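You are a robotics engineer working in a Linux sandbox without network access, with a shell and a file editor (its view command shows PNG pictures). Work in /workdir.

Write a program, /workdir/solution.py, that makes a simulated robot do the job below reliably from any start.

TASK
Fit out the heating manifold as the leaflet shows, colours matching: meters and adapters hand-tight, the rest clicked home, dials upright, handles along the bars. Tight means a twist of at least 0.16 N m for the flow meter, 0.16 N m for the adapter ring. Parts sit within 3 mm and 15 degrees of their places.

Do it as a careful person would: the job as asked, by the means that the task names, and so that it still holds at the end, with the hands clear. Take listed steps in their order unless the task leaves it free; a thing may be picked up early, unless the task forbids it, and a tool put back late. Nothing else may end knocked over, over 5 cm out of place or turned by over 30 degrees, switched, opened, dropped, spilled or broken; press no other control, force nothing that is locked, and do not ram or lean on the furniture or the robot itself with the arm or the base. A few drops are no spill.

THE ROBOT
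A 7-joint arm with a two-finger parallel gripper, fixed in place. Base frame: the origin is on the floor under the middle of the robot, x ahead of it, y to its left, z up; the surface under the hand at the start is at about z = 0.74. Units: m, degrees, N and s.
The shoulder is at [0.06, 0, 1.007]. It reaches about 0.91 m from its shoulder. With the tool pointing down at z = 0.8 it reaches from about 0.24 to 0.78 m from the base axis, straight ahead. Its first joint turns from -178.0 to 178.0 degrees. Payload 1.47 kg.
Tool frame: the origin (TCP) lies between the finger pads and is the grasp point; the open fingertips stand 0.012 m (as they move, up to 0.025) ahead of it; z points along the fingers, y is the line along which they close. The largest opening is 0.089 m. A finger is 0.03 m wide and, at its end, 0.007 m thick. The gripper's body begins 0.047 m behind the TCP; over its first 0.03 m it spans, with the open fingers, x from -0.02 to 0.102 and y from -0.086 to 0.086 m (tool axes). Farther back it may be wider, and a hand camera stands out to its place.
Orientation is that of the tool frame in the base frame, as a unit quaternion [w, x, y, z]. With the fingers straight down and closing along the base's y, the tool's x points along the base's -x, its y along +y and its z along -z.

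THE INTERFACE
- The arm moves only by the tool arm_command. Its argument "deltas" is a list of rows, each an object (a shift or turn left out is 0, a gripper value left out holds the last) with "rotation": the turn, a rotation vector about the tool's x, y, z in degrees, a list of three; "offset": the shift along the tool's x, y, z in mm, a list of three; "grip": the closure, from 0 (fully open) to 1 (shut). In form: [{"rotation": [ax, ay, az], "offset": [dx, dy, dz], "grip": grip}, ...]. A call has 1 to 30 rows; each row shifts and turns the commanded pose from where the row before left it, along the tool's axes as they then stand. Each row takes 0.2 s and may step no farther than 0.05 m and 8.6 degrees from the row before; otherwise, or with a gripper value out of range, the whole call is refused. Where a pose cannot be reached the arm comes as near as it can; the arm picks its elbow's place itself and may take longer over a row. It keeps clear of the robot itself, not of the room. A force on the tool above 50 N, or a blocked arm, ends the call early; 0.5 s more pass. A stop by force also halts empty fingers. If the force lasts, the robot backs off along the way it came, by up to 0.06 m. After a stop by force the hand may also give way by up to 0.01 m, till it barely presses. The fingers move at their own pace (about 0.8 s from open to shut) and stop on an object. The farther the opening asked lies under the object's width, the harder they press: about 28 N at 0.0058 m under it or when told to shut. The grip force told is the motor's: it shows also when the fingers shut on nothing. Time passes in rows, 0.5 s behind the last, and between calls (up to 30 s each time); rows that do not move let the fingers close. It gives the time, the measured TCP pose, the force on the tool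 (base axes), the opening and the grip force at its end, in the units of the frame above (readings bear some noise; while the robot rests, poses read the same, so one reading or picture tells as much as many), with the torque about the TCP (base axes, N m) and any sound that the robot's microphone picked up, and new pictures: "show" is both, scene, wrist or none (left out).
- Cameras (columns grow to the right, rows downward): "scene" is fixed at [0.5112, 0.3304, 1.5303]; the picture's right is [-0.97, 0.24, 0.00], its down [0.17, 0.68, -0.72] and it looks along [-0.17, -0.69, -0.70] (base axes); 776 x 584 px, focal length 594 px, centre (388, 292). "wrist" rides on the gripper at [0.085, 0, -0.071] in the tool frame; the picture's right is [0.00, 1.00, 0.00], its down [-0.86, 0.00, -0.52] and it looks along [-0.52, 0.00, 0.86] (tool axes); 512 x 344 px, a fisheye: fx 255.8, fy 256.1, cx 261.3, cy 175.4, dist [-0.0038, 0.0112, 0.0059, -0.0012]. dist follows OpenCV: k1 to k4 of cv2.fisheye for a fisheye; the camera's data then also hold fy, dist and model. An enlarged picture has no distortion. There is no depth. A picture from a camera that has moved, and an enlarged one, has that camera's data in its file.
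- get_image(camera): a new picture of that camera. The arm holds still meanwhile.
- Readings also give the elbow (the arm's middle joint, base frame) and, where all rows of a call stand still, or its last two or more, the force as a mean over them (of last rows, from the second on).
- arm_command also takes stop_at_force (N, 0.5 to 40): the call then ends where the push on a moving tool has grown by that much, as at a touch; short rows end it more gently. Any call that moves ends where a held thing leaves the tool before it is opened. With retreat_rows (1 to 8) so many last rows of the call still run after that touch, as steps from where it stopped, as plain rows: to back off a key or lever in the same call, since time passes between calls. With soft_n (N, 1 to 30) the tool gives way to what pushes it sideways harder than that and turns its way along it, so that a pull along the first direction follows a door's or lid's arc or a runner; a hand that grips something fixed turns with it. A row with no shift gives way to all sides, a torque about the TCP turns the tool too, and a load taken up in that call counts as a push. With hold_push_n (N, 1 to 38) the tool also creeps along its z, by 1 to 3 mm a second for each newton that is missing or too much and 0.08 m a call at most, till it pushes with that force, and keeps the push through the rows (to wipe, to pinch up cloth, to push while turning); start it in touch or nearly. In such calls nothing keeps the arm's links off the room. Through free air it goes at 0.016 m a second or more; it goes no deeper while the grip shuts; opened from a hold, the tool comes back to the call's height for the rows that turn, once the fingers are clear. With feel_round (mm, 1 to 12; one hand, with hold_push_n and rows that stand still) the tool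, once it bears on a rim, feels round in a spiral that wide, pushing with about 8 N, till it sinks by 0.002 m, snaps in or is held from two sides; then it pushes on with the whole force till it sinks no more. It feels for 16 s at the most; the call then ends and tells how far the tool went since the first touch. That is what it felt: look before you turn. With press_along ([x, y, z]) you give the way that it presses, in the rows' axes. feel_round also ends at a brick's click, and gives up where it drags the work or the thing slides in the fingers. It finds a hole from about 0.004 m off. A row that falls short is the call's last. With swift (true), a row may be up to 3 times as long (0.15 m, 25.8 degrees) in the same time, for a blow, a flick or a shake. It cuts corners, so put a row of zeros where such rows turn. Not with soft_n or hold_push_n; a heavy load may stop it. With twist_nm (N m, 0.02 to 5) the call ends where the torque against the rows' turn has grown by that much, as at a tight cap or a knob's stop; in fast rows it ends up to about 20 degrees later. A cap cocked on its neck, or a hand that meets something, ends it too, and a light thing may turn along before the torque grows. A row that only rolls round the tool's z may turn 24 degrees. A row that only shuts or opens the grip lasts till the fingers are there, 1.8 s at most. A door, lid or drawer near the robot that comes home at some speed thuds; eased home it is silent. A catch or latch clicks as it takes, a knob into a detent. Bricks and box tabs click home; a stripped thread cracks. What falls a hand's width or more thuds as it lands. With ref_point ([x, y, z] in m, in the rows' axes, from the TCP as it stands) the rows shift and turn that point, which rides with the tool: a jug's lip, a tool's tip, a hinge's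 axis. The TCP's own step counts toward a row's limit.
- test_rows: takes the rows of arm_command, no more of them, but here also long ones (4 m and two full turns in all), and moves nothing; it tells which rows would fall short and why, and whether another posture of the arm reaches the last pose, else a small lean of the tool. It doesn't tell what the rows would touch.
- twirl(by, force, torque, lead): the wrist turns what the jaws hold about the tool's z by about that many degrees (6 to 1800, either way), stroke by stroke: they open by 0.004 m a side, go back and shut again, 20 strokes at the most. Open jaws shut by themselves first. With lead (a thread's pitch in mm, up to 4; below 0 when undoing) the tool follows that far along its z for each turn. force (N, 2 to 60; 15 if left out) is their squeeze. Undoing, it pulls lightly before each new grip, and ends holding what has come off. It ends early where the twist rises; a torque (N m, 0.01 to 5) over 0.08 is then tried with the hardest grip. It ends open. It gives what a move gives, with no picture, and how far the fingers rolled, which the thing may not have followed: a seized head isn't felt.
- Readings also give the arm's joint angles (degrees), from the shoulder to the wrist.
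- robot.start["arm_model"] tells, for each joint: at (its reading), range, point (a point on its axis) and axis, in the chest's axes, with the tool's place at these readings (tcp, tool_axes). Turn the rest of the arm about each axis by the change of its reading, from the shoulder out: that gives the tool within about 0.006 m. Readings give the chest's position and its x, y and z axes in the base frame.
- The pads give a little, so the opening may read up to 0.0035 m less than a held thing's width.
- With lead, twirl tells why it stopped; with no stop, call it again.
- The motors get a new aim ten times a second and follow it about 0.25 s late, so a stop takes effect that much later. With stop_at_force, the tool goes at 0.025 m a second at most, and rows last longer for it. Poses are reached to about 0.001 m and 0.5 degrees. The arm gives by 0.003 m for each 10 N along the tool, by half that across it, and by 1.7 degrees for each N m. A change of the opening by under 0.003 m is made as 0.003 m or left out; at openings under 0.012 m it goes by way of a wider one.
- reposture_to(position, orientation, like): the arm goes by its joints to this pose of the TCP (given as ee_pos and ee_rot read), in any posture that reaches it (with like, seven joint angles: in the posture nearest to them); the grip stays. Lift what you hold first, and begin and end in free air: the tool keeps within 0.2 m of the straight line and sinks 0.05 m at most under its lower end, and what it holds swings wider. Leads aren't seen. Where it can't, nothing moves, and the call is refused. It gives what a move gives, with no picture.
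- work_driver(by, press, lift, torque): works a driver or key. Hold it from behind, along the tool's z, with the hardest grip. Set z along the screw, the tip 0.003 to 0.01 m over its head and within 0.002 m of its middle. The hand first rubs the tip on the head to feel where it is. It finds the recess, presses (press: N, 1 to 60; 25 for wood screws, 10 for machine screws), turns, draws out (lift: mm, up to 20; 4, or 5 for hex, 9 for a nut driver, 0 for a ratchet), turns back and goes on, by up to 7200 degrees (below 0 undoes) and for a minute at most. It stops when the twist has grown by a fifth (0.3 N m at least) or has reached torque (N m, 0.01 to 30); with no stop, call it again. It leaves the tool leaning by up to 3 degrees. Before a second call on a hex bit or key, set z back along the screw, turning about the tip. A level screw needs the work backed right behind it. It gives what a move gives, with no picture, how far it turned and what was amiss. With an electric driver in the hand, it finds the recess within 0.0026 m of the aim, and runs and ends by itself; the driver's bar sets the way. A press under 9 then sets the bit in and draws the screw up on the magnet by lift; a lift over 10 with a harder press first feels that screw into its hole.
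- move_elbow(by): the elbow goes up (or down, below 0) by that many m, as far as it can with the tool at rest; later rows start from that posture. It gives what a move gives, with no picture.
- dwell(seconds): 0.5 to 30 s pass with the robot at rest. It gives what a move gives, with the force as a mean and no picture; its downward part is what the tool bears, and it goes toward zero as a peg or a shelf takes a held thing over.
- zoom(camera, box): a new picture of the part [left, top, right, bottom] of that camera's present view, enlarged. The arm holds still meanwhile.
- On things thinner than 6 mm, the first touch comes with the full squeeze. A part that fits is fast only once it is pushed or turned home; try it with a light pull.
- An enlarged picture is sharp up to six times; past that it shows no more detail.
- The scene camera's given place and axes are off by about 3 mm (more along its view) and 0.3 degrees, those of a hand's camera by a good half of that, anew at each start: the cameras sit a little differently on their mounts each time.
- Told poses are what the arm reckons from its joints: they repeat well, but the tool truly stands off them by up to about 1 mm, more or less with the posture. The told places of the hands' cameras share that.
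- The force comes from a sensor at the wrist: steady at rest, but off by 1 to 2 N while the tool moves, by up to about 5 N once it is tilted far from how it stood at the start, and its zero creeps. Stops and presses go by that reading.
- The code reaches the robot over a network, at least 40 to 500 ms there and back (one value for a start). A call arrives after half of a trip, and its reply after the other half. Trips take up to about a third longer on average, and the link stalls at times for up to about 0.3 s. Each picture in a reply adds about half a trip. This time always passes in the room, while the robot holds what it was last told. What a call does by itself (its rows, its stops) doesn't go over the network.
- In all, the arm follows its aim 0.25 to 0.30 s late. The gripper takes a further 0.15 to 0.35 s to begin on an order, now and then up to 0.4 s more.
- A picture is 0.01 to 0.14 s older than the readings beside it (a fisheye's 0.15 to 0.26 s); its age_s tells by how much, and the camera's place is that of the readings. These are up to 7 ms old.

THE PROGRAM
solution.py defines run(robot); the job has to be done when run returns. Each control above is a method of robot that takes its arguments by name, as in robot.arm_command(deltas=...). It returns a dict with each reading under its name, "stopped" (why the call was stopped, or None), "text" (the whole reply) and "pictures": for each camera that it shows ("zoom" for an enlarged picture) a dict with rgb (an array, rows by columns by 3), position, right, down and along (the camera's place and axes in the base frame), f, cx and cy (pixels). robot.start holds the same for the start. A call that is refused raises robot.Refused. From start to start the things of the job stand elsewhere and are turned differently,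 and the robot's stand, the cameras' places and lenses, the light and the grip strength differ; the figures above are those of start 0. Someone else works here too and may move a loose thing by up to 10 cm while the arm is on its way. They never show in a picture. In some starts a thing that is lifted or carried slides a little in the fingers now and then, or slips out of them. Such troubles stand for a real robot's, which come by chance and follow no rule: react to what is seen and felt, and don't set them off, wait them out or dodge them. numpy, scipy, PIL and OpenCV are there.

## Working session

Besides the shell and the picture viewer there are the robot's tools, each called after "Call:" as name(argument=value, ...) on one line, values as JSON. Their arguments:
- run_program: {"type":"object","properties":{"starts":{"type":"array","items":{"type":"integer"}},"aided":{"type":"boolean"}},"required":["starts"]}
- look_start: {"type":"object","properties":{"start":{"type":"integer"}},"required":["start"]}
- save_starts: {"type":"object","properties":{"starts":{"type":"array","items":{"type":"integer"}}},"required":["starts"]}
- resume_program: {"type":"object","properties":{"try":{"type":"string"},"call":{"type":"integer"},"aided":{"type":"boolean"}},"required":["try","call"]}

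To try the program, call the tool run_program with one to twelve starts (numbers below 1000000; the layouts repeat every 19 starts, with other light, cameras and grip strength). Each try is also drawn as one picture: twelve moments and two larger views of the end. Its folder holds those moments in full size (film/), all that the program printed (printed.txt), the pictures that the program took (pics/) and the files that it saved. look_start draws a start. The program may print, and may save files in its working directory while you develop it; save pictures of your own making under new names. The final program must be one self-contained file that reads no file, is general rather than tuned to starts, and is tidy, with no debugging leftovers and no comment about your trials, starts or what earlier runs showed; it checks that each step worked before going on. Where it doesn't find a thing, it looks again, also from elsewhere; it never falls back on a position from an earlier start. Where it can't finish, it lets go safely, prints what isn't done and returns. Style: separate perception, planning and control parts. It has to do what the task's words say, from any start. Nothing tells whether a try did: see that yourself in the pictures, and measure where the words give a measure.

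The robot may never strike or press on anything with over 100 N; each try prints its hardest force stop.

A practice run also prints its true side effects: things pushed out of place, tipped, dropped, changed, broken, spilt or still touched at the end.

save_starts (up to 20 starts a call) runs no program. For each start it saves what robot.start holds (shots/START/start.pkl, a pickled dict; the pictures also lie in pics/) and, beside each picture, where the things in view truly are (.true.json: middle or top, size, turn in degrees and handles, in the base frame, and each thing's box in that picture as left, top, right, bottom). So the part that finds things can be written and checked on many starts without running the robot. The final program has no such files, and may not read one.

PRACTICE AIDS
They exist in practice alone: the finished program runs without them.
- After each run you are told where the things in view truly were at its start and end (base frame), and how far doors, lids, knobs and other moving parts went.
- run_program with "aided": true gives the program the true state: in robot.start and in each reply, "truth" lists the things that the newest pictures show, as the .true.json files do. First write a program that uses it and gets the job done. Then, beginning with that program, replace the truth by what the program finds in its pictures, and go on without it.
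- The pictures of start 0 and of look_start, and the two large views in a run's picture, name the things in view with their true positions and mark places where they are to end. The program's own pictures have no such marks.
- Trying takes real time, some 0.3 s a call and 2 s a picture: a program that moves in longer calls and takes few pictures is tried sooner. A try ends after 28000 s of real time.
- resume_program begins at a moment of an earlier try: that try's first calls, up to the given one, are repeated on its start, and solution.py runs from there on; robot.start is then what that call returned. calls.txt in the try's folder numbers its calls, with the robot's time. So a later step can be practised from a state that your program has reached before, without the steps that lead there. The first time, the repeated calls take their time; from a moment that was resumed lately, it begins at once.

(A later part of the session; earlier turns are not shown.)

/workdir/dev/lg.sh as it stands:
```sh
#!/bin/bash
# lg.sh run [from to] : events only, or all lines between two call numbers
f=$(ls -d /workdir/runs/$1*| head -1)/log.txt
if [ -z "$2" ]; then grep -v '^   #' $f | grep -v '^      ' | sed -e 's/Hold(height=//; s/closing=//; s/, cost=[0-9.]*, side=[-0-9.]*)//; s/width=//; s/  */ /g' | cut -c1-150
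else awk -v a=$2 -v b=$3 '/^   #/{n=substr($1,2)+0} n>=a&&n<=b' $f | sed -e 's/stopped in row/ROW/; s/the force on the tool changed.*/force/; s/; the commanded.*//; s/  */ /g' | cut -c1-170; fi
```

```bash
cd /workdir; cat src/e_control.py; sed -n 1,250p src/f_job.py
```

```text
# =============================================================================
# Control
# =============================================================================

class Arm:
    """The arm and the gripper, commanded by poses."""
    STRIDE, CARRYING, SWING, ROLL = 40.0, 20.0, 8.0, 22.0  # the greatest steps of a row
    PAUSE = [np.zeros(6)]

    def __init__(self, robot):
        self.robot = robot
        self.clicks, self.zero = 0, 0.0
        self.note(robot.start)

    def note(self, reply):
        self.pose = shift(*1000 * np.array(reply["ee_pos"]))
        self.pose[:3, :3] = Rotation.from_quat(np.roll(reply["ee_rot"], -1)).as_matrix()
        self.joints = np.array(reply["joint angles"])
        self.opening = 1000 * reply["width"]
        self.twist = reply["moment"][2] - self.zero
        self.clicks += any(sound in str(reply.get("heard")) for sound in ("snap", "click"))

    def tare(self):
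        """Takes the present twist for none."""
        self.zero += self.twist

    def command(self, steps, opening=None, **options):
        """Runs steps given in the tool's frame, and returns what stopped them, if anything did."""
        for first in range(0, len(steps), 30):
            rows = [{"offset": step[:3], "rotation": step[3:]} for step in np.array(steps[first:first + 30], float).tolist()]
            if opening is not None:
                rows[0]["grip"] = float(np.clip(1 - opening / WIDEST, 0, 1))
            try:
                reply = self.robot.arm_command(deltas=rows, **options)
            except self.robot.Refused as refusal:
                raise Setback(f"a move was refused ({refusal})") from refusal
            self.note(reply)
            if reply["stopped"]:
                return reply["stopped"].split(";")[0]
            if first + 30 < len(steps) and any("out of reach" in key for key in reply):
                return "the arm fell short"
        return None

    def steps_between(self, start, goal, stride=STRIDE):
        """Equal steps along the straight way between two poses."""
        way = steps_of(inv(start) @ goal)
        count = int(np.ceil(max(norm(way[:3]) / stride, norm(way[3:]) / self.SWING, 1e-6)))
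        poses = start @ motion(np.linspace(0, 1, count + 1)[:, None] * way)
        return list(steps_of(inv(poses[:-1]) @ poses[1:]))

    def move(self, steps, opening=None):
        """Runs steps through free air and lets the arm come to rest."""
        stop = self.command(steps + self.PAUSE, opening)
        if stop:
            raise Setback(stop)

    def slide(self, goal, stride=CARRYING):
        self.move(self.steps_between(self.pose, goal, stride))

    def follow(self, route, opening=None, stride=STRIDE):
        """Goes along closely spaced poses in as few steps as keep to them."""
        steps, last = [], self.pose
        for pose, following in zip(route, route[1:]):
            way = steps_of(inv(last) @ following)
            if norm(way[:3]) > stride or norm(way[3:]) > self.SWING:
                steps, last = steps + self.steps_between(last, pose, stride), pose
        self.move(steps + self.steps_between(last, route[-1], stride), opening)

    def touch(self, goal, stride, force):
        """Moves toward the goal till the tool meets something, and returns whether it did."""
        return bool(self.command(self.steps_between(self.pose, goal, stride), stop_at_force=force))

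    def grip(self, opening):
        self.command(self.PAUSE, opening)

    def press(self, force):
        """Pushes along the tool for a second and gives way to the sides."""
        self.command(self.PAUSE * 5, hold_push_n=force, soft_n=3)

    def feel_round(self):
        """Bears on a rim and searches round it for the hole."""
        self.command(self.PAUSE * 5, hold_push_n=8, feel_round=3)
        self.press(1)

    def roll(self, angle, lead=0.0, swing=ROLL, **options):
        """Turns about the tool's axis, clockwise from above, and returns whether that was stopped."""
        count = int(np.ceil(abs(angle) / swing))
        return bool(self.command([np.array([0, 0, lead / 360, 0, 0, 1]) * angle / count] * count + self.PAUSE, **options))

    def reposture(self, pose, joints):
        """Goes to a pose by the joints, if the robot sees a way."""
        quaternion = np.roll(Rotation.from_matrix(pose[:3, :3]).as_quat(), 1)
        with contextlib.suppress(self.robot.Refused):
            self.note(self.robot.reposture_to(position=(pose[:3, 3] / 1000).tolist(), orientation=quaternion.tolist(), like=joints.tolist()))


class Cameras:
    """Takes pictures with the fixed camera and with the one on the gripper."""

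    def __init__(self, robot, arm):
        self.robot, self.arm = robot, arm
        self.fisheye = View(robot.start["pictures"]["wrist"])
        self.mount, self.grey = np.eye(4), None

    def scene(self):
        return View(self.robot.get_image(camera="scene")["pictures"]["scene"])

    def from_hand(self, picture, screens):
        hand = [block.at(self.arm.pose) for block in finger_blocks(self.arm.opening) + HAND_BODY[:1]]
        return View(picture, self.mount, self.grey, hand + list(screens))

    def whole(self):
        return self.from_hand(self.robot.get_image(camera="wrist")["pictures"]["wrist"], ())

    def zoom(self, target, size, screens=()):
        """An enlarged picture of a square, of that many of the hand camera's pixels, round a point."""
        middle = self.fisheye.pixels(mapped(inv(self.arm.pose @ LENS @ self.mount), target))
        middle = np.clip(middle, size / 2, np.array(self.fisheye.rgb.shape[1::-1]) - size / 2)
        box = np.concatenate([middle - size / 2, middle + size / 2]).astype(int).tolist()
        return self.from_hand(self.robot.zoom(camera="wrist", box=box)["pictures"]["zoom"], screens)


# =============================================================================
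# The job
# =============================================================================

class Scout:
    """Gets about over the bench and looks at it."""
    # Places on the manifold to look down on, and from how high: the whole bench, then its nooks.
    OVERVIEW = [(0, 100, 420), (-340, 90, 420), (-340, -120, 420), (0, -130, 420), (340, -120, 420), (340, 90, 420)]
    NOOKS = [(-110, 0, 330), (60, 0, 330), (170, 160, 350), (-170, 160, 350), (-480, 170, 350), (-500, -150, 350),
             (-170, -210, 350), (170, -210, 350), (460, -190, 350), (460, 170, 350)]

    def __init__(self, robot):
        self.arm = Arm(robot)
        self.cameras = Cameras(robot, self.arm)
        self.bench = Bench()
        self.planner = Planner(Kinematics(robot.start), self.bench)
        self.held = None
        self.searches = 0

    def rise(self, height):
        self.arm.slide(shift(z=height) @ self.arm.pose)

    def go(self, goal, opening=None):
        """Moves over all things to a pose in free air."""
        carried = self.held and self.held.carried
        points = hand_points(*{round(self.arm.opening), round(opening or self.arm.opening)})
        if carried:
            points = np.concatenate([points, mapped(carried.pose, carried.kind.outline)])
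        self.planner.joints = self.arm.joints
        route = self.planner.route(self.arm.pose, goal, points, carried)
        if not alike(route[0], self.arm.pose, 2):
            self.arm.slide(route[0])
        self.arm.follow(route, opening, Arm.CARRYING if carried else Arm.STRIDE)
        arrived = alike(route[-1], self.arm.pose, 8)
        self.unwind(points)
        if not arrived:
            raise Setback("the arm does not get there")
        self.arm.slide(goal)
        self.planner.joints = self.arm.joints
        self.check_grip()

    def unwind(self, points):
        """Brings the elbow back over the arm if it has wandered to a side."""
        self.planner.joints = self.arm.joints
        (joints,), (reached,) = self.planner.kinematics.solve(self.arm.pose[None])
        if reached and np.abs(joints - self.arm.joints).max() > (55 if self.held else 28):
            lift = self.planner.swing_room(joints, points)
            if lift > 0:
                self.rise(lift)
            self.arm.reposture(self.arm.pose, joints)

    def check_grip(self):
        if self.held and self.arm.opening < self.held.hold.width - 5:
            raise Setback(f"the {self.held.carried.kind.name} slipped out of the fingers")

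    def screens(self):
        """What hides the bench from the hand camera, loose parts and the hand aside."""
        held = self.held.carried.kind.hull if self.held else []
        return self.bench.screens() + [block.at(self.arm.pose @ self.held.carried.pose) for block in held]

    def look_down(self, place, height):
        """A view from that high over a place on the table."""
        place = np.append(place[:2], TABLE)
        self.go(self.planner.viewpoint(place, height), WIDEST)
        return self.cameras.zoom(place, 256, self.screens())

    def measure_manifold(self, rough):
        """Measures its pose and the hand camera's mount from close by."""
        self.bench.place_manifold(rough)
        views = []
        for x, y, heading in ((-20, 0, 180), (-90, 0, 180), (0, -10, 90), (70, 0, 0), (-10, 10, -45)):
            with contextlib.suppress(Setback):
                self.go(rough @ shift(x, y, 195) @ hand_pose(heading, 0), WIDEST)
                views.append(self.cameras.zoom(mapped(rough, [x - 20 * np.cos(np.radians(heading)), 0, 80]), 256))
        if len(views) < 3:
            raise Setback("the manifold cannot be looked at")
        manifold, mount, found = calibrate(views, rough)
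        if found < 0.6:
            raise Setback("the manifold is not where it seemed to be")
        self.bench.place_manifold(manifold)
        self.cameras.mount = mount

    def find_manifold(self):
        """Looks for it with the fixed camera, and again with the arm swung out of the way."""
        for side in (40, -40, 80, -80):
            rough, fit = spot_manifold(self.cameras.scene())
            if fit > 0.3:
                with contextlib.suppress(Setback):
                    return self.measure_manifold(rough)
            self.rise(TABLE + 380 - self.arm.pose[2, 3])
            self.arm.follow(turn(z=np.linspace(0, side, 60)) @ self.arm.pose)
        raise Setback("the manifold is not to be seen")

    def read_leaflet(self):
        """The actuators' colours from the valve end on."""
        for height, offset in ((310, 180), (360, 140), (270, 220), (400, 220)):
            with contextlib.suppress(Setback):
                plan = mapped(self.bench.leaflet, PLAN_PANEL.pose[:3, 3])
                self.go(self.planner.viewpoint(plan, height, (35, 50, 65), [offset]), WIDEST)
                leaflet = find_leaflet(self.cameras.whole(), self.bench.manifold)
                if leaflet is not None:
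                    self.bench.leaflet = leaflet
                    order = read_actuator_order(self.cameras.zoom(mapped(leaflet, PLAN_PANEL.pose[:3, 3]), 200), leaflet)
                    if order:
                        return order
        raise Setback("the leaflet cannot be read")

    def survey(self):
        """Finds the loose parts."""
        views = []
        for x, y, height in self.OVERVIEW:
            with contextlib.suppress(Setback):
                views.append(self.look_down(mapped(self.bench.manifold, [x, y, 0]), height))
        if not views:
            raise Setback("the bench cannot be looked at")
        self.cameras.grey = np.median([view.grey for view in views], 0)
        for view in views:
            view.grey = self.cameras.grey
            self.bench.take_in(view)
        self.search(KINDS, [(mapped(self.bench.manifold, [x, y, 0]), height) for x, y, height in self.NOOKS])

    def search(self, kinds, places):
        """Looks down on one place after the other till no part of these kinds is missing."""
        for place, height in places:
            if all(self.bench.missing(kind) <= 0 for kind in kinds):
                return
            self.scan(place, height)

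    def scan(self, place, height=330):
        with contextlib.suppress(Setback):
            self.bench.take_in(self.look_down(place, height))

    def search_round(self, place, kind):
        """Looks farther and farther from a place, each time from new points, as long as such a part is missing."""
        self.searches += 1
        aside = mapped(turn(z=137 * self.searches), [40, 0, 0])
        places = [(mapped(self.bench.manifold, aside + [x, y, 0]), height) for x, y, height in self.OVERVIEW + self.NOOKS]
        self.search([kind], sorted(places, key=lambda entry: norm((entry[0] - place)[:2]) - entry[1]))

    def sight(self, part):
        """The part as it shows now, from here or else from higher up."""
        for look in (lambda: self.cameras.zoom(part.middle, 280, self.screens()), lambda: self.look_down(part.middle, 330)):
            seen = [other for other in self.bench.take_in(look()) if other.kind is part.kind]
            seen = min(seen, key=lambda other: norm(other.middle - part.middle), default=None)
            if seen and norm(seen.middle - part.middle) < 25:
                return seen
        self.bench.forget(part)
        raise Setback(f"the {part.kind.name} is not where it was")

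    def look_at_held(self, locate=as_slid):
        """Measures how the part lies between the fingers, and returns whether that is news."""
        tool, carried = self.arm.pose, self.held.carried
        part = Part(carried.kind, tool @ carried.pose)
        view = self.cameras.zoom(part.middle, 190)
        seen = locate(view, part, moved_to(tool, mapped(part.pose, self.held.hold.point)))
        self.held.carried = Part(carried.kind, inv(tool) @ with_dial_read(view, seen or part).pose)
        return seen is not None


class Handler(Scout):
    """Picks loose parts up, sets them down and stands them up."""

    def take(self, part, seat, shifted=False):
        """Picks a part up for its next move toward the seat; one that has just been shifted is not shifted again."""
        for looks in range(6):
            grasp = self.planner.move_for(part, seat, forward_only=shifted) or self.planner.move_for(part, seat)
            if grasp is None:
                self.planner.shunned.append(part.pose)
                raise Setback(f"there is no way to grasp the {part.kind.name}")
            if looks == 5 or looks and alike(self.planner.favoured, grasp.tool, 15):
                break
            with self.planner.trying(grasp.tool):
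                self.go(self.planner.hover(grasp.tool, WIDEST), WIDEST)
            self.planner.favoured = grasp.tool
            part = self.sight(part)
        self.planner.favoured = None
        self.pinch(part, grasp)
        aside = self.planner.way_out(self.arm.pose, grasp)
        if aside.any():
            self.arm.touch(shift(*aside + UP) @ self.arm.pose, 1.5, 8)

    def pinch(self, part, grasp):
        """Comes down over the part and shuts the fingers on it."""
        with self.planner.trying(grasp.tool):
            self.go(self.planner.hover(grasp.tool, grasp.opening), grasp.opening)
            if self.arm.touch(grasp.tool, 4, 5) and not alike(grasp.tool, self.arm.pose, 2):
                raise Setback(f"the hand met something on its way down to the {part.kind.name}")
            self.arm.grip(0)
            self.bench.forget(part)
            if abs(self.arm.opening - grasp.hold.width + 1) > 4:
                self.arm.grip(grasp.opening)
                raise Setback(f"the fingers did not close on the {part.kind.name}")
        grasp.carried = Part(part.kind, inv(self.arm.pose) @ part.pose)
        grasp.carried.pose[1, 3] -= mapped(grasp.carried.pose, grasp.hold.point)[1]
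        self.held = grasp
        self.look_at_held(as_pinched)

    def release(self, gap):
        self.arm.grip(min(self.held.hold.width + 2 * gap, WIDEST))
        self.held = None

    def set_down(self, seat, near=None):
        """Puts the held part on the table, upright if it can, and returns it."""
        held, width = self.held, self.held.hold.width
        for _ in range(3):
            lean = self.planner.attainable(held.carried, width, held.lean or 0)
            tool = self.planner.placing(held.carried, width, lean, seat, self.arm.pose[:3, 3] if near is None else near)
            spot = mapped(tool, held.carried.middle)
            with self.planner.trying(tool):
                self.go(shift(z=Planner.CARRY + 3) @ tool)
            if not self.look_at_held():
                break
        tool = self.planner.lowered(held.carried, width, lean, heading_of(tool), spot)
        self.arm.slide(shift(z=Planner.CARRY) @ tool)
        if self.arm.touch(shift(z=4) @ tool, 4, 5) and not alike(tool, self.arm.pose, 9):
            self.planner.shunned.append(tool)
            raise Setback("something is in the way on the table")
        self.arm.touch(shift(z=-18) @ tool, 0.8, 2.5)
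        self.check_grip()
        part = Part(held.carried.kind, came_to_rest(Part(held.carried.kind, self.arm.pose @ held.carried.pose), lean), 0.6)
        self.release(8)
        self.bench.loose.append(part)
        self.rise(30)
        return part

    def let_go(self):
        """Gets the hand clear and empty; what it still holds is put on the table."""
        for _ in range(3):
            try:
                stuck = self.arm.touch(shift(z=30) @ self.arm.pose, 4, 12)
                if self.arm.opening < 4:
                    self.held = None
                if self.held and stuck:
                    self.release(4)
                    self.rise(40)
                if self.held and self.arm.opening < self.held.hold.width - 5:
                    self.held.hold = replace(self.held.hold, width=round(self.arm.opening))
                    self.held.carried.pose = shift(z=18) @ self.held.carried.pose
                if self.held:
                    self.set_down(self.bench.seat_for(self.held.carried.kind))
                return
            except Setback as setback:
                print(f"Putting the part down: {setback}; trying again")
        if self.held:
            self.arm.touch(shift(z=TABLE - self.arm.pose[2, 3]) @ self.arm.pose, 2, 4)
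            self.release(6)
            self.arm.touch(shift(z=60) @ self.arm.pose, 4, 12)

    def make_room(self, part):
        """Moves loose parts aside that hinder grasping this one."""
```

```bash
cd /workdir; sed -n 250,540p src/f_job.py; cat dev/trace.py dev/slip.py
```

```text
        """Moves loose parts aside that hinder grasping this one."""
        for _ in range(3):
            other = self.planner.hindrance(part)
            if other is None:
                return
            self.take(other, self.bench.seat_for(other.kind))
            self.set_down(self.bench.seat_for(other.kind), part.middle + 300 * unit(other.middle - part.middle))
            part = min(self.bench.of_kind(part.kind) or [part], key=lambda known: norm(known.middle - part.middle))

    def fetch(self, seat):
        """Gets a part for the seat into the hand, upright and held from above."""
        if not self.bench.of_kind(seat.kind):
            self.search_round(seat.pose(self.bench.manifold)[:3, 3], seat.kind)
        if not self.bench.of_kind(seat.kind):
            raise Missing(f"no {seat.kind.name} is to be seen")
        self.make_room(self.planner.next_part(seat))
        part, shifted = self.planner.next_part(seat), False
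        for _ in range(6):
            self.take(part, seat, shifted)
            if self.held.lean is None:
                return
            shifted = abs(self.held.lean - lean_of(self.arm.pose @ self.held.carried.pose)) < 20
            part = self.set_down(seat)
        raise Setback(f"the {seat.kind.name} does not come to stand")


class Fitter(Handler):
    """Fits the parts one by one."""
    TIGHT = 0.24
    ATTEMPTS = 8

    def tool_at(self, seat, heading, height):
        """The tool's pose at which the held part stands upright on the seat's axis at that height."""
        carried = self.held.carried.pose
        return seat.pose(self.bench.manifold, height) @ turn(z=heading + bearing((hand_pose(0, 0) @ carried)[:3, 0])) @ inv(carried)

    def held_height(self):
        return (inv(self.bench.manifold) @ self.arm.pose @ self.held.carried.pose)[2, 3]

    def insert(self, seat):
        """Brings the held part onto its seat."""
        self.go(self.tool_at(seat, self.planner.fitting_heading(seat, self.held.carried), seat.mouth + 36))
        self.look_at_held()
        if not self.held.square:
            raise Setback(f"the {seat.kind.name} has slid in the fingers")
        mouth = seat.pose(self.bench.manifold, BAR_TOP[seat.y] + 10)[:3, 3]
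        self.bench.manifold = refit_manifold(self.cameras.zoom(mouth, 200, self.screens()[len(PIPEWORK):]), self.bench.measured)
        heading = self.planner.fitting_heading(seat, self.held.carried)
        self.arm.slide(self.tool_at(seat, heading, seat.mouth + 30))
        if self.arm.touch(self.tool_at(seat, heading, seat.mouth + 4), 4, 5):
            raise Setback("something is in the way over the seat")
        self.arm.touch(self.tool_at(seat, heading, seat.rest - 3), 1.5 if seat.mouth < seat.rest + 20 else 2.5, 3)
        if self.held_height() > seat.rest + 2:
            self.arm.feel_round()
        self.check_grip()
        if self.held_height() > seat.rest + 2.5:
            raise Setback(f"the {seat.kind.name} does not go onto its seat")

    def at_seat(self, seat, heading, height):
        """The tool's pose for gripping the part that stands on the seat at that height."""
        return seat.pose(self.bench.manifold, height + seat.kind.holds[0].tcp_height) @ hand_pose(heading, 0)

    def regrip(self, seat, heading, height, facing=0.0):
        """Shuts the open fingers on the part that stands on the seat at that height."""
        hold, tool = seat.kind.holds[0], self.at_seat(seat, heading, height)
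        self.arm.slide(tool, 10)
        self.arm.tare()
        self.arm.grip(0)
        part = seat.pose(self.bench.manifold, height) @ turn(z=facing)
        self.held = Grasp(tool, Part(seat.kind, inv(self.arm.pose) @ part), hold, hold.width + 7, 0)
        self.check_grip()

    def inspect(self, seat):
        """Looks at a seat from close by, and returns the part that is on it, or None."""
        heading = 5 * self.planner.seat_costs(seat).argmin()
        self.go(self.planner.hover(self.at_seat(seat, heading, seat.mouth - 15), WIDEST), WIDEST)
        seat.filled = False
        view = self.cameras.zoom(seat.pose(self.bench.manifold, seat.rest + seat.kind.height / 2)[:3, 3], 190, self.screens())
        part = find_on_seat(view, seat, self.bench.manifold)
        seat.filled = part is not None
        return part

    def lift_off(self, seat, part):
        """Takes a part that is perched on its seat off it, and puts it on the table."""
        seat.filled = False
        grasp = self.planner.move_for(part, seat, self.planner.relief([seat.on]), forward_only=True)
        if grasp is None:
            raise Setback(f"there is no way to grasp the {part.kind.name}")
        self.pinch(part, grasp)
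        if self.arm.touch(shift(z=20) @ self.arm.pose, 1.5, 15):
            raise Setback(f"the {part.kind.name} is jammed on its seat")
        self.set_down(seat)

    def retake(self, seat):
        """Takes hold of the part that was left on its seat, unless it is gone or has to be lifted off."""
        part = self.inspect(seat)
        if part is None:
            return
        local = inv(self.bench.manifold) @ part.pose
        if lean_of(local) > 9 or norm(local[:2, 3] - [seat.x, seat.y]) > 3.5:
            return self.lift_off(seat, part)
        heading, opening = self.planner.retaking_heading(seat, part), seat.kind.holds[0].width + 9
        tool = self.at_seat(seat, heading, local[2, 3])
        self.go(self.planner.hover(tool, opening), opening)
        if self.arm.touch(tool, 4, 5) and not alike(tool, self.arm.pose, 2):
            raise Setback(f"the hand met something on its way down to the {seat.kind.name}")
        self.regrip(seat, heading, local[2, 3], bearing(local[:3, 0]))
        self.look_at_held(as_pinched)
        seat.filled = not self.comes_off()

    def true_up(self, seat):
        """Turns the held part on its seat till it faces as it should."""
        part = Part(seat.kind, self.arm.pose @ self.held.carried.pose)
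        if seat.kind in THERMOMETERS.values():
            part = with_dial_read(self.cameras.zoom(part.middle, 190), part)
        askew = min(wrap(bearing((inv(self.bench.manifold) @ part.pose)[:3, 0]) - np.array(seat.kind.facings)), key=abs)
        if abs(askew) > 20:
            raise Setback(f"the {seat.kind.name} is turned the wrong way")
        if abs(askew) > 3:
            self.arm.roll(askew, swing=4, twist_nm=0.1)

    def heading(self):
        return heading_of(inv(self.bench.manifold) @ self.arm.pose)

    def comes_off(self):
        """Tries the held part with a light pull."""
        return not self.arm.touch(shift(z=6) @ self.arm.pose, 0.4, 3)

    def push(self, seat, forces, clicks, sinking):
        """Pushes ever harder till the part clicks or the tool has sunk by that much."""
        floor = self.arm.pose[2, 3] - sinking - seat.rest + seat.home
        for force in forces:
            if self.arm.clicks == clicks and self.arm.pose[2, 3] > floor:
                self.arm.press(force)

    def click(self, seat, clicks):
        """Presses the part home: in the fingers, and if that is not enough with the fingertips on its top."""
        if seat.kind.facings:
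            self.true_up(seat)
        self.push(seat, (10, 16, 22, 27, 32), clicks, 4)
        self.arm.press(1)
        self.release(4)
        if self.arm.clicks > clicks:
            return
        heading, kind = self.heading(), seat.kind
        top = seat.pose(self.bench.manifold, seat.rest + kind.shoulder + finger_reach(kind.straddle)) @ hand_pose(heading, 0)
        self.rise(top[2, 3] + 12 - self.arm.pose[2, 3])
        self.arm.grip(kind.straddle)
        self.arm.slide(shift(z=9) @ top)
        self.arm.touch(shift(z=-12) @ top, 1, 4)
        self.push(seat, (20, 30, 38, 38), clicks, 6)
        if self.arm.clicks == clicks:
            self.arm.touch(shift(z=-5) @ self.arm.pose, 0.4, 8)
        self.arm.press(1)
        self.rise(15)
        if self.arm.clicks == clicks:
            self.arm.grip(kind.holds[0].width + 8)
            self.regrip(seat, heading, seat.rest)
            if self.comes_off():
                raise Setback(f"the {kind.name} does not click")
            self.release(4)

    def wind_back(self, seat, start, end, turned):
        """Lets go of the part, turns the hand from the `start` heading's side to `end`, and takes hold again."""
        self.release(3.5)
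        self.arm.roll((self.heading() - start + 180) % 360 - 180 + start - end)
        self.regrip(seat, end, max(seat.rest - turned * THREAD_LEAD / 360, seat.home))

    def tighten(self):
        """Turns on in small steps as long as the twist rises, and returns whether the part got tight."""
        twists = []
        while len(twists) < 14 and (len(twists) < 4 or twists[-1] > 0.1):
            self.arm.roll(3)
            twists.append(self.arm.twist)
            if twists[-1] > self.TIGHT:
                return True
        return np.mean(twists[-4:]) > 0.85 * self.TIGHT

    def screw(self, seat, turned):
        """Starts the thread under a light push, and turns the part in stroke by stroke; `turned` is how far it is in already."""
        first, last = self.planner.sweep(seat)
        middle, tight = (first + last) / 2, False

        def left():
            return wrap(self.heading() - middle) + middle - last

        before = left()
        poses = nudged(self.arm.pose, np.outer(np.linspace(0, -before, int(before / 8) + 2), np.eye(6)[5]), seat.pose(self.bench.manifold))
        stopped = self.arm.command(steps_of(inv(poses[:-1]) @ poses[1:]), hold_push_n=4, twist_nm=0.14)
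        self.arm.press(1)
        while not tight and turned < 1.5 * THREAD_TURN:
            turned += before - left()
            self.wind_back(seat, middle, first, turned)
            before = left()
            tight = stopped and self.tighten()
            if not tight:
                swing = Arm.ROLL if turned + before < 0.9 * THREAD_TURN else 10
                stopped = self.arm.roll(left(), THREAD_LEAD, swing, twist_nm=0.14)
        if tight and turned > 0.8 * THREAD_TURN:
            self.release(3.5)
            return
        for turned in np.arange(min(turned, THREAD_TURN), -120, last - first):
            self.wind_back(seat, middle, last, turned)
            self.arm.roll(last - first, THREAD_LEAD)
        if not self.comes_off():
            self.release(3.5)
        raise Setback(f"the {seat.kind.name} {'is cocked on its thread' if tight else 'does not get tight'}")

    def fit(self, seat):
        """Fits a part on the seat: the one that was left there, or else a loose one."""
        if seat.filled:
            self.retake(seat)
        if not self.held:
            self.fetch(seat)
        clicks, turned = self.arm.clicks, 0.0
        if seat.filled:
            turned = np.clip((seat.rest - self.held_height()) * 360 / THREAD_LEAD, 0, THREAD_TURN)
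        else:
            self.insert(seat)
            seat.filled = True
        if seat.screwed:
            self.screw(seat, turned)
        else:
            self.click(seat, clicks)
        seat.done = True
        self.rise(50)

    def recover(self, seat):
        """Gets the hand clear and empty, and looks at what has become of things."""
        self.planner.favoured = None
        place, kind = self.arm.pose[:3, 3], self.held.carried.kind if self.held else seat.kind
        self.let_go()
        if not seat.done and norm((place - seat.pose(self.bench.manifold)[:3, 3])[:2]) < 90:
            with contextlib.suppress(Setback):
                self.inspect(seat)
        self.scan(place)
        self.search_round(place, kind)

    def attempt(self, step, seat):
        """Tries a step for a seat till it works, or till there is no more hope."""
        for _ in range(self.ATTEMPTS):
            try:
                return None if seat.done else step(seat)
            except Missing as missing:
                return print(f"{seat}: {missing}")
            except Setback as setback:
                print(f"{seat}: {setback}; trying again")
                self.recover(seat)

    def bring_out(self, seat):
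        """Moves the parts for this seat into the open that the ones fitted before would shut in."""
        for _ in range(seat.kind.count):
            part = self.planner.to_be_shut_in(seat)
            if part is None:
                return
            self.make_room(part)
            self.take(min(self.bench.of_kind(part.kind) or [part], key=lambda known: norm(known.middle - part.middle)), seat)
            self.set_down(seat)

    def work(self):
        self.find_manifold()
        self.bench.seats = seats_in_order(self.read_leaflet())
        self.survey()
        for seat in {seat.kind: seat for seat in self.bench.seats}.values():
            self.attempt(self.bring_out, seat)
        for seat in 2 * self.bench.seats:
            if seat.on is None or seat.on.done:
                self.attempt(self.fit, seat)


def run(robot):
    fitter = Fitter(robot)
    try:
        fitter.work()
    except Setback as setback:
        print(f"Stopped: {setback}")
    finally:
        fitter.let_go()
    undone = [seat for seat in fitter.bench.seats if not seat.done] if fitter.bench.seats else ["the whole job"]
    for seat in undone:
        print(f"Not done: {seat}")
# ---- development only: logs every call and step to log.txt / log.pkl
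import pickle, time, traceback
np.set_printoptions(precision=1, suppress=True, linewidth=220)
class Tap:
    def __init__(s, robot):
        s.r=robot; s.start=robot.start; s.Refused=robot.Refused; s.calls=[]; s.f=open('log.txt','w'); s.truth=[]; s.fit=None; s.t=0; s.events=[]; s.now=[]; s.turned=0; s._print=print
    def say(s,*a): print(*a,file=s.f,flush=True)
    def local(s,p):
        b=s.fit and s.fit.bench
        return mapped(inv(b.measured),np.array(p)*1000) if b and b.measured is not None else np.array(p)*1000
    def __getattr__(s,name):
        def call(**kw):
            try: r=getattr(s.r,name)(**kw)
            except s.Refused as e:
                s.calls.append((name,kw,str(e))); s.say('   REFUSED',name,e); raise
            s.calls.append((name,kw,{k:({c:{a:b for a,b in p.items() if a!='rgb'} for c,p in v.items()} if k=='pictures' else v) for k,v in r.items() if k!='text'}))
            s.t=r.get('time',s.t)
            s.now=r.get('truth') or []
            if r.get('pictures'): s.truth=r.get('truth') or []
            o={k:v for k,v in kw.items() if k not in('deltas','like','position','orientation','camera')}
            if 'deltas' in kw:
                o['n']=len(kw['deltas'])
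                if 'grip' in kw['deltas'][0]: o['g']=round(89*(1-kw['deltas'][0]['grip']))
            if name in('zoom','get_image'): s.say('   #%d'%len(s.calls),name)
            else: s.say('   #%d t%.0f'%(len(s.calls),s.t),name[:7] if name!='arm_command' else '',' '.join('%s=%s'%(k[:5],v) for k,v in o.items()),s.local(r['ee_pos']),'F',np.array(r.get('mean force') or r['wrist_force']),'Mz',r['moment'][2],'w%.1f'%(r['width']*1000),'j7 %.0f'%r['joint angles'][6],r.get('heard') or '',(r['stopped'] or '')[:110])
            return r
        return call
    def true(s,part,truth=None):
        c=[t for t in truth or s.truth if t['name'].replace(' valve','')==part.kind.name]
        if not c: return ''
        t=min(c,key=lambda t:norm(np.array(t['centre'])*1000-part.middle))
        return 'TRUE-est %s tilt %s yaw %s(est %.0f)'%((np.array(t['centre'])*1000-part.middle)@s.fit.bench.manifold[:3,:3],t['tilt'],t['yaw'],bearing(part.pose[:3,0]))
def _hook(owner,name,after,before=None):
    get=(lambda: owner[name]) if isinstance(owner,dict) else (lambda: getattr(owner,name)); f=get()
    def g(*a,**k):
        if before: before(*a,**k)
        r=f(*a,**k)
        if after: after(r,*a,**k)
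        return r
    owner.__setitem__(name,g) if isinstance(owner,dict) else setattr(owner,name,g)
def _install(T):
    G=globals(); P=lambda p:'%s %s lean %.0f m%.2f'%(p.kind.name,T.local(p.middle/1000),lean_of(p.pose),p.match)
    _hook(Scout,'__init__',lambda r,s,*a:setattr(T,'fit',s))
    _hook(Fitter,'fit',None,lambda s,seat:T.say('SEAT',seat,'call',len(T.calls),'t',T.t))
    _hook(G,'spot_manifold',lambda r,*a:T.say('SPOT %.2f'%r[1]))
    _hook(G,'calibrate',lambda r,*a:T.say('CAL',np.round(steps_of(r[0]),2).tolist(),np.round(steps_of(r[1]),2).tolist(),'%.2f'%r[2]))
    _hook(Scout,'read_leaflet',lambda r,s:T.say('ORDER',r))
    _hook(Scout,'survey',lambda r,s,*a,**k:T.say('SURVEY',len(s.bench.loose),'call',len(T.calls),'\n      '+'\n      '.join(P(p) for p in s.bench.loose)))
    _hook(Scout,'sight',lambda r,s,p:T.say('  sight',P(r),'moved %.1f'%norm(r.middle-p.middle),T.true(r)))
    _hook(Bench,'take_in',lambda r,s,v:T.events.append(('view',len(T.calls),[(p.kind.name,p.pose,p.match) for p in r],[(p.kind.name,p.pose,p.match) for p in s.loose],[q.filled for q in s.seats],s.leaflet,T.fit.held and (T.fit.held.carried.kind.name,T.fit.held.carried.pose))))
    _hook(Handler,'take',lambda r,s,*a:T.say('  took',s.held.hold,'tilt %.0f'%np.degrees(np.arcsin(s.held.tool[2,0])),'lean',s.held.lean,'cost %.1f'%s.held.cost,'open',s.held.opening,'call',len(T.calls)))
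    _hook(Planner,'hindrance',lambda r,s,p:r and T.say('  HINDRANCE',P(r),'for',P(p)))
    _hook(Planner,'to_be_shut_in',lambda r,s,p:r and T.say('  SHUT IN',P(r)))
    def ih(r,v,p,pinch,tag):
        q=r or p
        T.say('  inhand',tag if r else '',steps_of(inv(pinch)@q.pose@inv(p.pose)@pinch) if r else '','m%.2f'%q.match,'lean %.0f'%lean_of(q.pose),T.true(q),'call',len(T.calls))
        T.events.append(('inhand',len(T.calls),p.kind.name,p.pose,q.pose,pinch,T.fit.arm.opening,tag))
    _hook(G,'as_pinched',lambda r,*a:ih(r,*a,'first'))
    _hook(G,'as_slid',lambda r,*a:ih(r,*a,'SLID'))
    Scout.look_at_held.__defaults__=(G['as_slid'],)
    _hook(G,'refit_manifold',lambda r,v,m,*a:T.say('   refit',steps_of(inv(m)@r)[:3]))
    _hook(Fitter,'insert',lambda r,s,seat:T.say('  inserted %.1f over rest'%(s.held_height()-seat.rest),T.true(Part(seat.kind,s.arm.pose@s.held.carried.pose),T.now)))
    _hook(Arm,'feel_round',None,lambda s:T.say('  FEEL at %.1f'%T.fit.held_height()))
    _hook(Fitter,'wind_back',lambda r,s,seat,a,b,t:setattr(T,'turned',t))
    _hook(Fitter,'tighten',lambda r,s:T.say('  tighten',r,'turned %.0f'%T.turned,'Mz',s.arm.twist))
    _hook(Fitter,'push',lambda r,s,seat,f,c,k:T.say('  push',f[0],'clicked' if s.arm.clicks>c else 'NO CLICK','%.0f N'%T.calls[-1][2].get('mean force',[0,0,0])[2]))
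    _hook(Fitter,'inspect',lambda r,s,seat:T.say('  INSPECT',r and (P(r),T.true(r)),'call',len(T.calls)))
    _hook(Arm,'reposture',None,lambda s,p,j:T.events.append(('repo',len(T.calls)+1,p,j,s.joints)))
    _hook(Setback,'__init__',lambda r,s,*a:T.say('SETBACK',*a,'call',len(T.calls)))
_run=run
def run(robot):
    T=Tap(robot); _install(T); t0=time.time(); G=globals(); said=[]
    G['print']=lambda *a,**k:(T._print(*a,**k) if k else said.append(' '.join(map(str,a))))
    try: _run(T)
    except Exception: traceback.print_exc(limit=-3); T.say(traceback.format_exc())
    finally:
        F=T.fit; G['print']=T._print
        pickle.dump(dict(calls=T.calls,events=T.events,start={k:v for k,v in T.start.items()},manifold=F.bench.measured,mount=F.cameras.mount,grey=F.cameras.grey),open('log.pkl','wb'))
        print('done %d/%d, setbacks %d, cpu %.0f s'%(sum(s.done for s in F.bench.seats),len(F.bench.seats),sum('again' in s for s in said),time.process_time()))
# ---- development only: opens the fingers now and then during a carry, to practise recoveries
SLIP_CHANCE=0.14; SEAT_CHANCE=0.22; MOST=8; MINUTES=65
class Enough(BaseException): pass
_run2=run
def run(robot):
    rng=np.random.default_rng(int(abs(robot.start['pictures']['scene']['position'][0])*1e6)%100000); st=dict(left=None,n=0); t0=time.time()
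    go,command,touch=Scout.go,Arm.command,Arm.touch
    def go2(s,goal,opening=None):
        if s.arm.robot.t>60*MINUTES and not s.held: raise Enough
        if s.held and st['n']<MOST and rng.random()<SLIP_CHANCE:
            st['left']=int(rng.random()**1.5*(4+norm((goal-s.arm.pose)[:3,3])/17))
        try: return go(s,goal,opening)
        finally: st['left']=None
    def drop(s,rows,k):
        st['n']+=1; rows=[{"offset":q[:3],"rotation":q[3:]} for q in np.array(list(rows)+[np.zeros(6)]*2,float).tolist()]
        rows[k]['grip']=float(np.clip(1-(s.opening+14)/89,0,1))
        s.robot.say('FAKE SLIP call',len(s.robot.calls)+1)
        s.note(s.robot.arm_command(deltas=rows)); command(s,s.PAUSE,0)
        return 'the held thing left the tool (practice)'
    def command2(s,steps,opening=None,**o):
        k=st['left']
        if k is None or o: return command(s,steps,opening,**o)
        if k>=len(steps): st['left']-=len(steps); return command(s,steps,opening)
        st['left']=None
        if k>24: command(s,steps[:k-20]); steps=steps[k-20:]; k=20
        return drop(s,steps[:k+4],k)
    def touch2(s,goal,stride,force):
        if sys._getframe(1).f_code.co_name=='insert' and stride==4 and st['n']<MOST and rng.random()<SEAT_CHANCE:
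            s.slide(shift(*rng.normal(size=2)*1.0,-rng.uniform(0,26))@s.pose); raise Setback(drop(s,s.PAUSE,0))
        return touch(s,goal,stride,force)
    Scout.go,Arm.command,Arm.touch=go2,command2,touch2
    try: _run2(robot)
    except Enough: print('time cap')
import sys
```

```bash
cd /workdir; sed -n 284,332p src/c_perception.py; cat dev/rl.py; cat dev/ev.sh; cd dev; ./ev.sh 021_start44 200 | head -60
```

```text
def edge_match(view, shape, poses):
    """For poses near the first, how well the shape's edges fall on edges of the same direction."""
    points, directions = shape.edges(mapped(inv(poses[0]), view.eye))
    shown = np.flatnonzero(view.shows(mapped(poses[0], points)))
    shown = shown[::len(shown) // 150 + 1]
    if len(shown) < 10:
        return np.zeros(len(poses))
    points, directions = points[shown], directions[shown]
    x, y = unit(view.project(mapped(poses[0], points + 0.05 * directions)) - view.project(mapped(poses[0], points))).T
    scale = view.focal[0] / norm(poses[0, :3, 3] - view.eye)
    xx, xy, yy = np.moveaxis(view.sample(view.slopes(scale), view.project(mapped(poses, points))), -1, 0)
    strength = np.sqrt(np.maximum((xx - yy) * (y * y - x * x) - 4 * xy * x * y, 0))
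    return (strength / (strength + 0.15)).mean(1)


def refined(view, part, pivot, spread, gates=(0.7, 0.5, 0.4, 0.4)):
    """The part moved, in the frame `pivot`, so that its edges fit the view."""
    back = inv(view.pose)
    steps, found = fit_edges([view], part.kind.shape, lambda steps, _: back @ nudged(part.pose, steps, pivot), spread, gates)
    return Part(part.kind, nudged(part.pose, steps, pivot), found)


def with_dial_read(view, part):
    """The part; a thermometer turned so that the coloured field of its dial lies toward its -y."""
    if part.kind not in THERMOMETERS.values():
        return part
    angles = np.arange(0, 360, 4)
    spokes = mapped(part.pose @ turn(z=angles), grid([0], -np.arange(6, 12.1, 1), [part.kind.height]))
    share = view.sample(view.colours[COLOURS.index(part.kind.colour)], view.project(spokes)).mean(1)
    pull = np.maximum(share - share.max() / 4, 0) @ np.exp(1j * np.radians(angles))
    return Part(part.kind, part.pose @ turn(z=np.angle(pull, deg=True)), part.match)


def agreement(view, kind, poses):
    """For poses near the first, how well a part's edges and colours agree with the view."""
    area, whole = colour_match(view, view.colours, kind.shape, poses)
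    return edge_match(view, kind.shape, poses) + 0.3 * area / whole


def rating(view, part):
    """How well a part whose pose has been refined agrees with the view."""
    return agreement(view, part.kind, part.pose[None])[0] + 0.5 * part.match


def as_pinched(view, part, pinch):
    """The part as the fingers have shut on it; `pinch` is the tool's frame at the line between the pads."""
    steps = grid(np.arange(-4, 4.1, 0.5), np.arange(-1, 1.1, 0.5), [0], [0], [0], [0])
"""run loader"""
import sys,pickle,glob,json,os; sys.path.insert(0,'/workdir/dev')
from sol import *
from montage import montage
np.set_printoptions(precision=1,suppress=True,linewidth=200)
def load(f):
    p=json.load(open(f[:-4]+'.json')); p['rgb']=cv2.imread(f)[:,:,::-1]; return p
def rpose(r):
    p=shift(*1000*np.array(r['ee_pos'])); p[:3,:3]=Rotation.from_quat(np.roll(r['ee_rot'],-1)).as_matrix(); return p
class Run:
    def __init__(s,name):
        s.dir=sorted(glob.glob('/workdir/runs/'+name+'*'),key=len)[0]; s.L=pickle.load(open(s.dir+'/log.pkl','rb')); s.calls=s.L['calls']
        s.M,s.mount,s.grey=s.L['manifold'],s.L['mount'],s.L['grey']
        files=[f for f in sorted(glob.glob(s.dir+'/pics/*.png'),key=lambda f:int(os.path.basename(f).split('_')[0])) if not os.path.basename(f).startswith('000')]
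        nums=[i for i,(n,kw,r) in enumerate(s.calls,1) if isinstance(r,dict) and r.get('pictures')]
        s.files=dict(zip(nums,files))
    def reply(s,k): return s.calls[k-1][2]
    def state(s,k):
        while not(isinstance(s.reply(k),dict) and 'width' in s.reply(k)): k-=1
        return s.reply(k)
    def tool(s,k): return rpose(s.state(k))
    def view(s,k,screens=()):
        hand=[b.at(s.tool(k)) for b in finger_blocks(s.state(k)['width']*1000)+HAND_BODY[:1]]
        return View(load(s.files[k]),s.mount,s.grey,hand+list(screens))
    def truth(s,k,name=None):
        return [t for t in s.reply(k).get('truth',[]) if name is None or t['name'].replace(' valve','')==name]
    def local(s,p): return mapped(inv(s.M),p)
def draw(v,parts,z=1,colour=(0,255,0),r=0):
    im=cv2.resize(np.ascontiguousarray(v.rgb[:,:,::-1]).astype(np.uint8),None,fx=z,fy=z,interpolation=cv2.INTER_CUBIC)
    for p in parts:
        pts,_=p.kind.shape.edges(mapped(inv(p.pose),v.eye)); pts=mapped(p.pose,pts); pts=pts[v.shows(pts)]
        for u in (v.project(pts)+.5)*z-.5: cv2.circle(im,tuple(np.round(u).astype(int).tolist()),r,colour,-1)
    return im
def crop(v,im,z,at,mm,out=380):
    h=int(mm/2*z*v.focal[0]/norm(v.eye-at)); u=(v.project(at)*z).astype(int); im=cv2.copyMakeBorder(im,h,h,h,h,0)
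    u=np.clip(u,0,np.array(im.shape[1::-1])-2*h)
    return cv2.resize(im[u[1]:u[1]+2*h,u[0]:u[0]+2*h],(out,out),interpolation=cv2.INTER_AREA)
KIND={k.name:k for k in KINDS}
def bench_at(R,k,order=('green','orange','purple')):
    """Bench and planner as they were at the last view before call k"""
    e=[e for e in R.L['events'] if e[0]=='view' and e[1]<=k][-1]
    b=Bench(); b.place_manifold(R.M); b.leaflet=e[5]; b.seats=seats_in_order(order)
    for s,d in zip(b.seats,e[4]): s.done=s.filled=d
    b.loose=[Part(KIND[n],p,m) for n,p,m in e[3]]
    P=Planner(Kinematics(R.L['start']),b); P.joints=np.array(R.state(k)['joint angles'])
    return b,P
#!/bin/bash
# ev.sh run : slips, setbacks and inspections only; repeats folded
./lg.sh $1 | grep -E "SETBACK|INSPECT|SEAT" | sed -e 's/ t [0-9.]*$//; s/SETBACK/  !/; s/the held thing left the tool (practice)/FAKE/; s/stopped in row [0-9]*: the held thing left the tool/REAL/; s/ on the / /; s/ bar at//; s/ yaw.*)\x27)//' | awk '/^SEAT/{s=$0; sub(/ call.*/,"",s); if(s!=last){hold=s;last=s}; next} {if(hold){printf "\n%s:", substr(hold,6); hold=""}; gsub(/^ +/,""); gsub(/call /,"#"); if($0!~/INSPECT None/) printf " %s;", $0} END{print ""}' | cut -c1-${2:-420}

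flow meter flow -62 mm: ! FAKE #72;
flow meter flow 0 mm: ! FAKE #188;
flow meter flow 62 mm: ! FAKE #266; ! no flow meter is to be seen #374;
green actuator return -62 mm: ! FAKE #673;
red thermometer flow -112 mm: ! FAKE #834; ! there is no way to grasp the red thermometer #842; ! there is no way to grasp the red thermometer #849; ! there is no way to grasp the red thermometer #853
```

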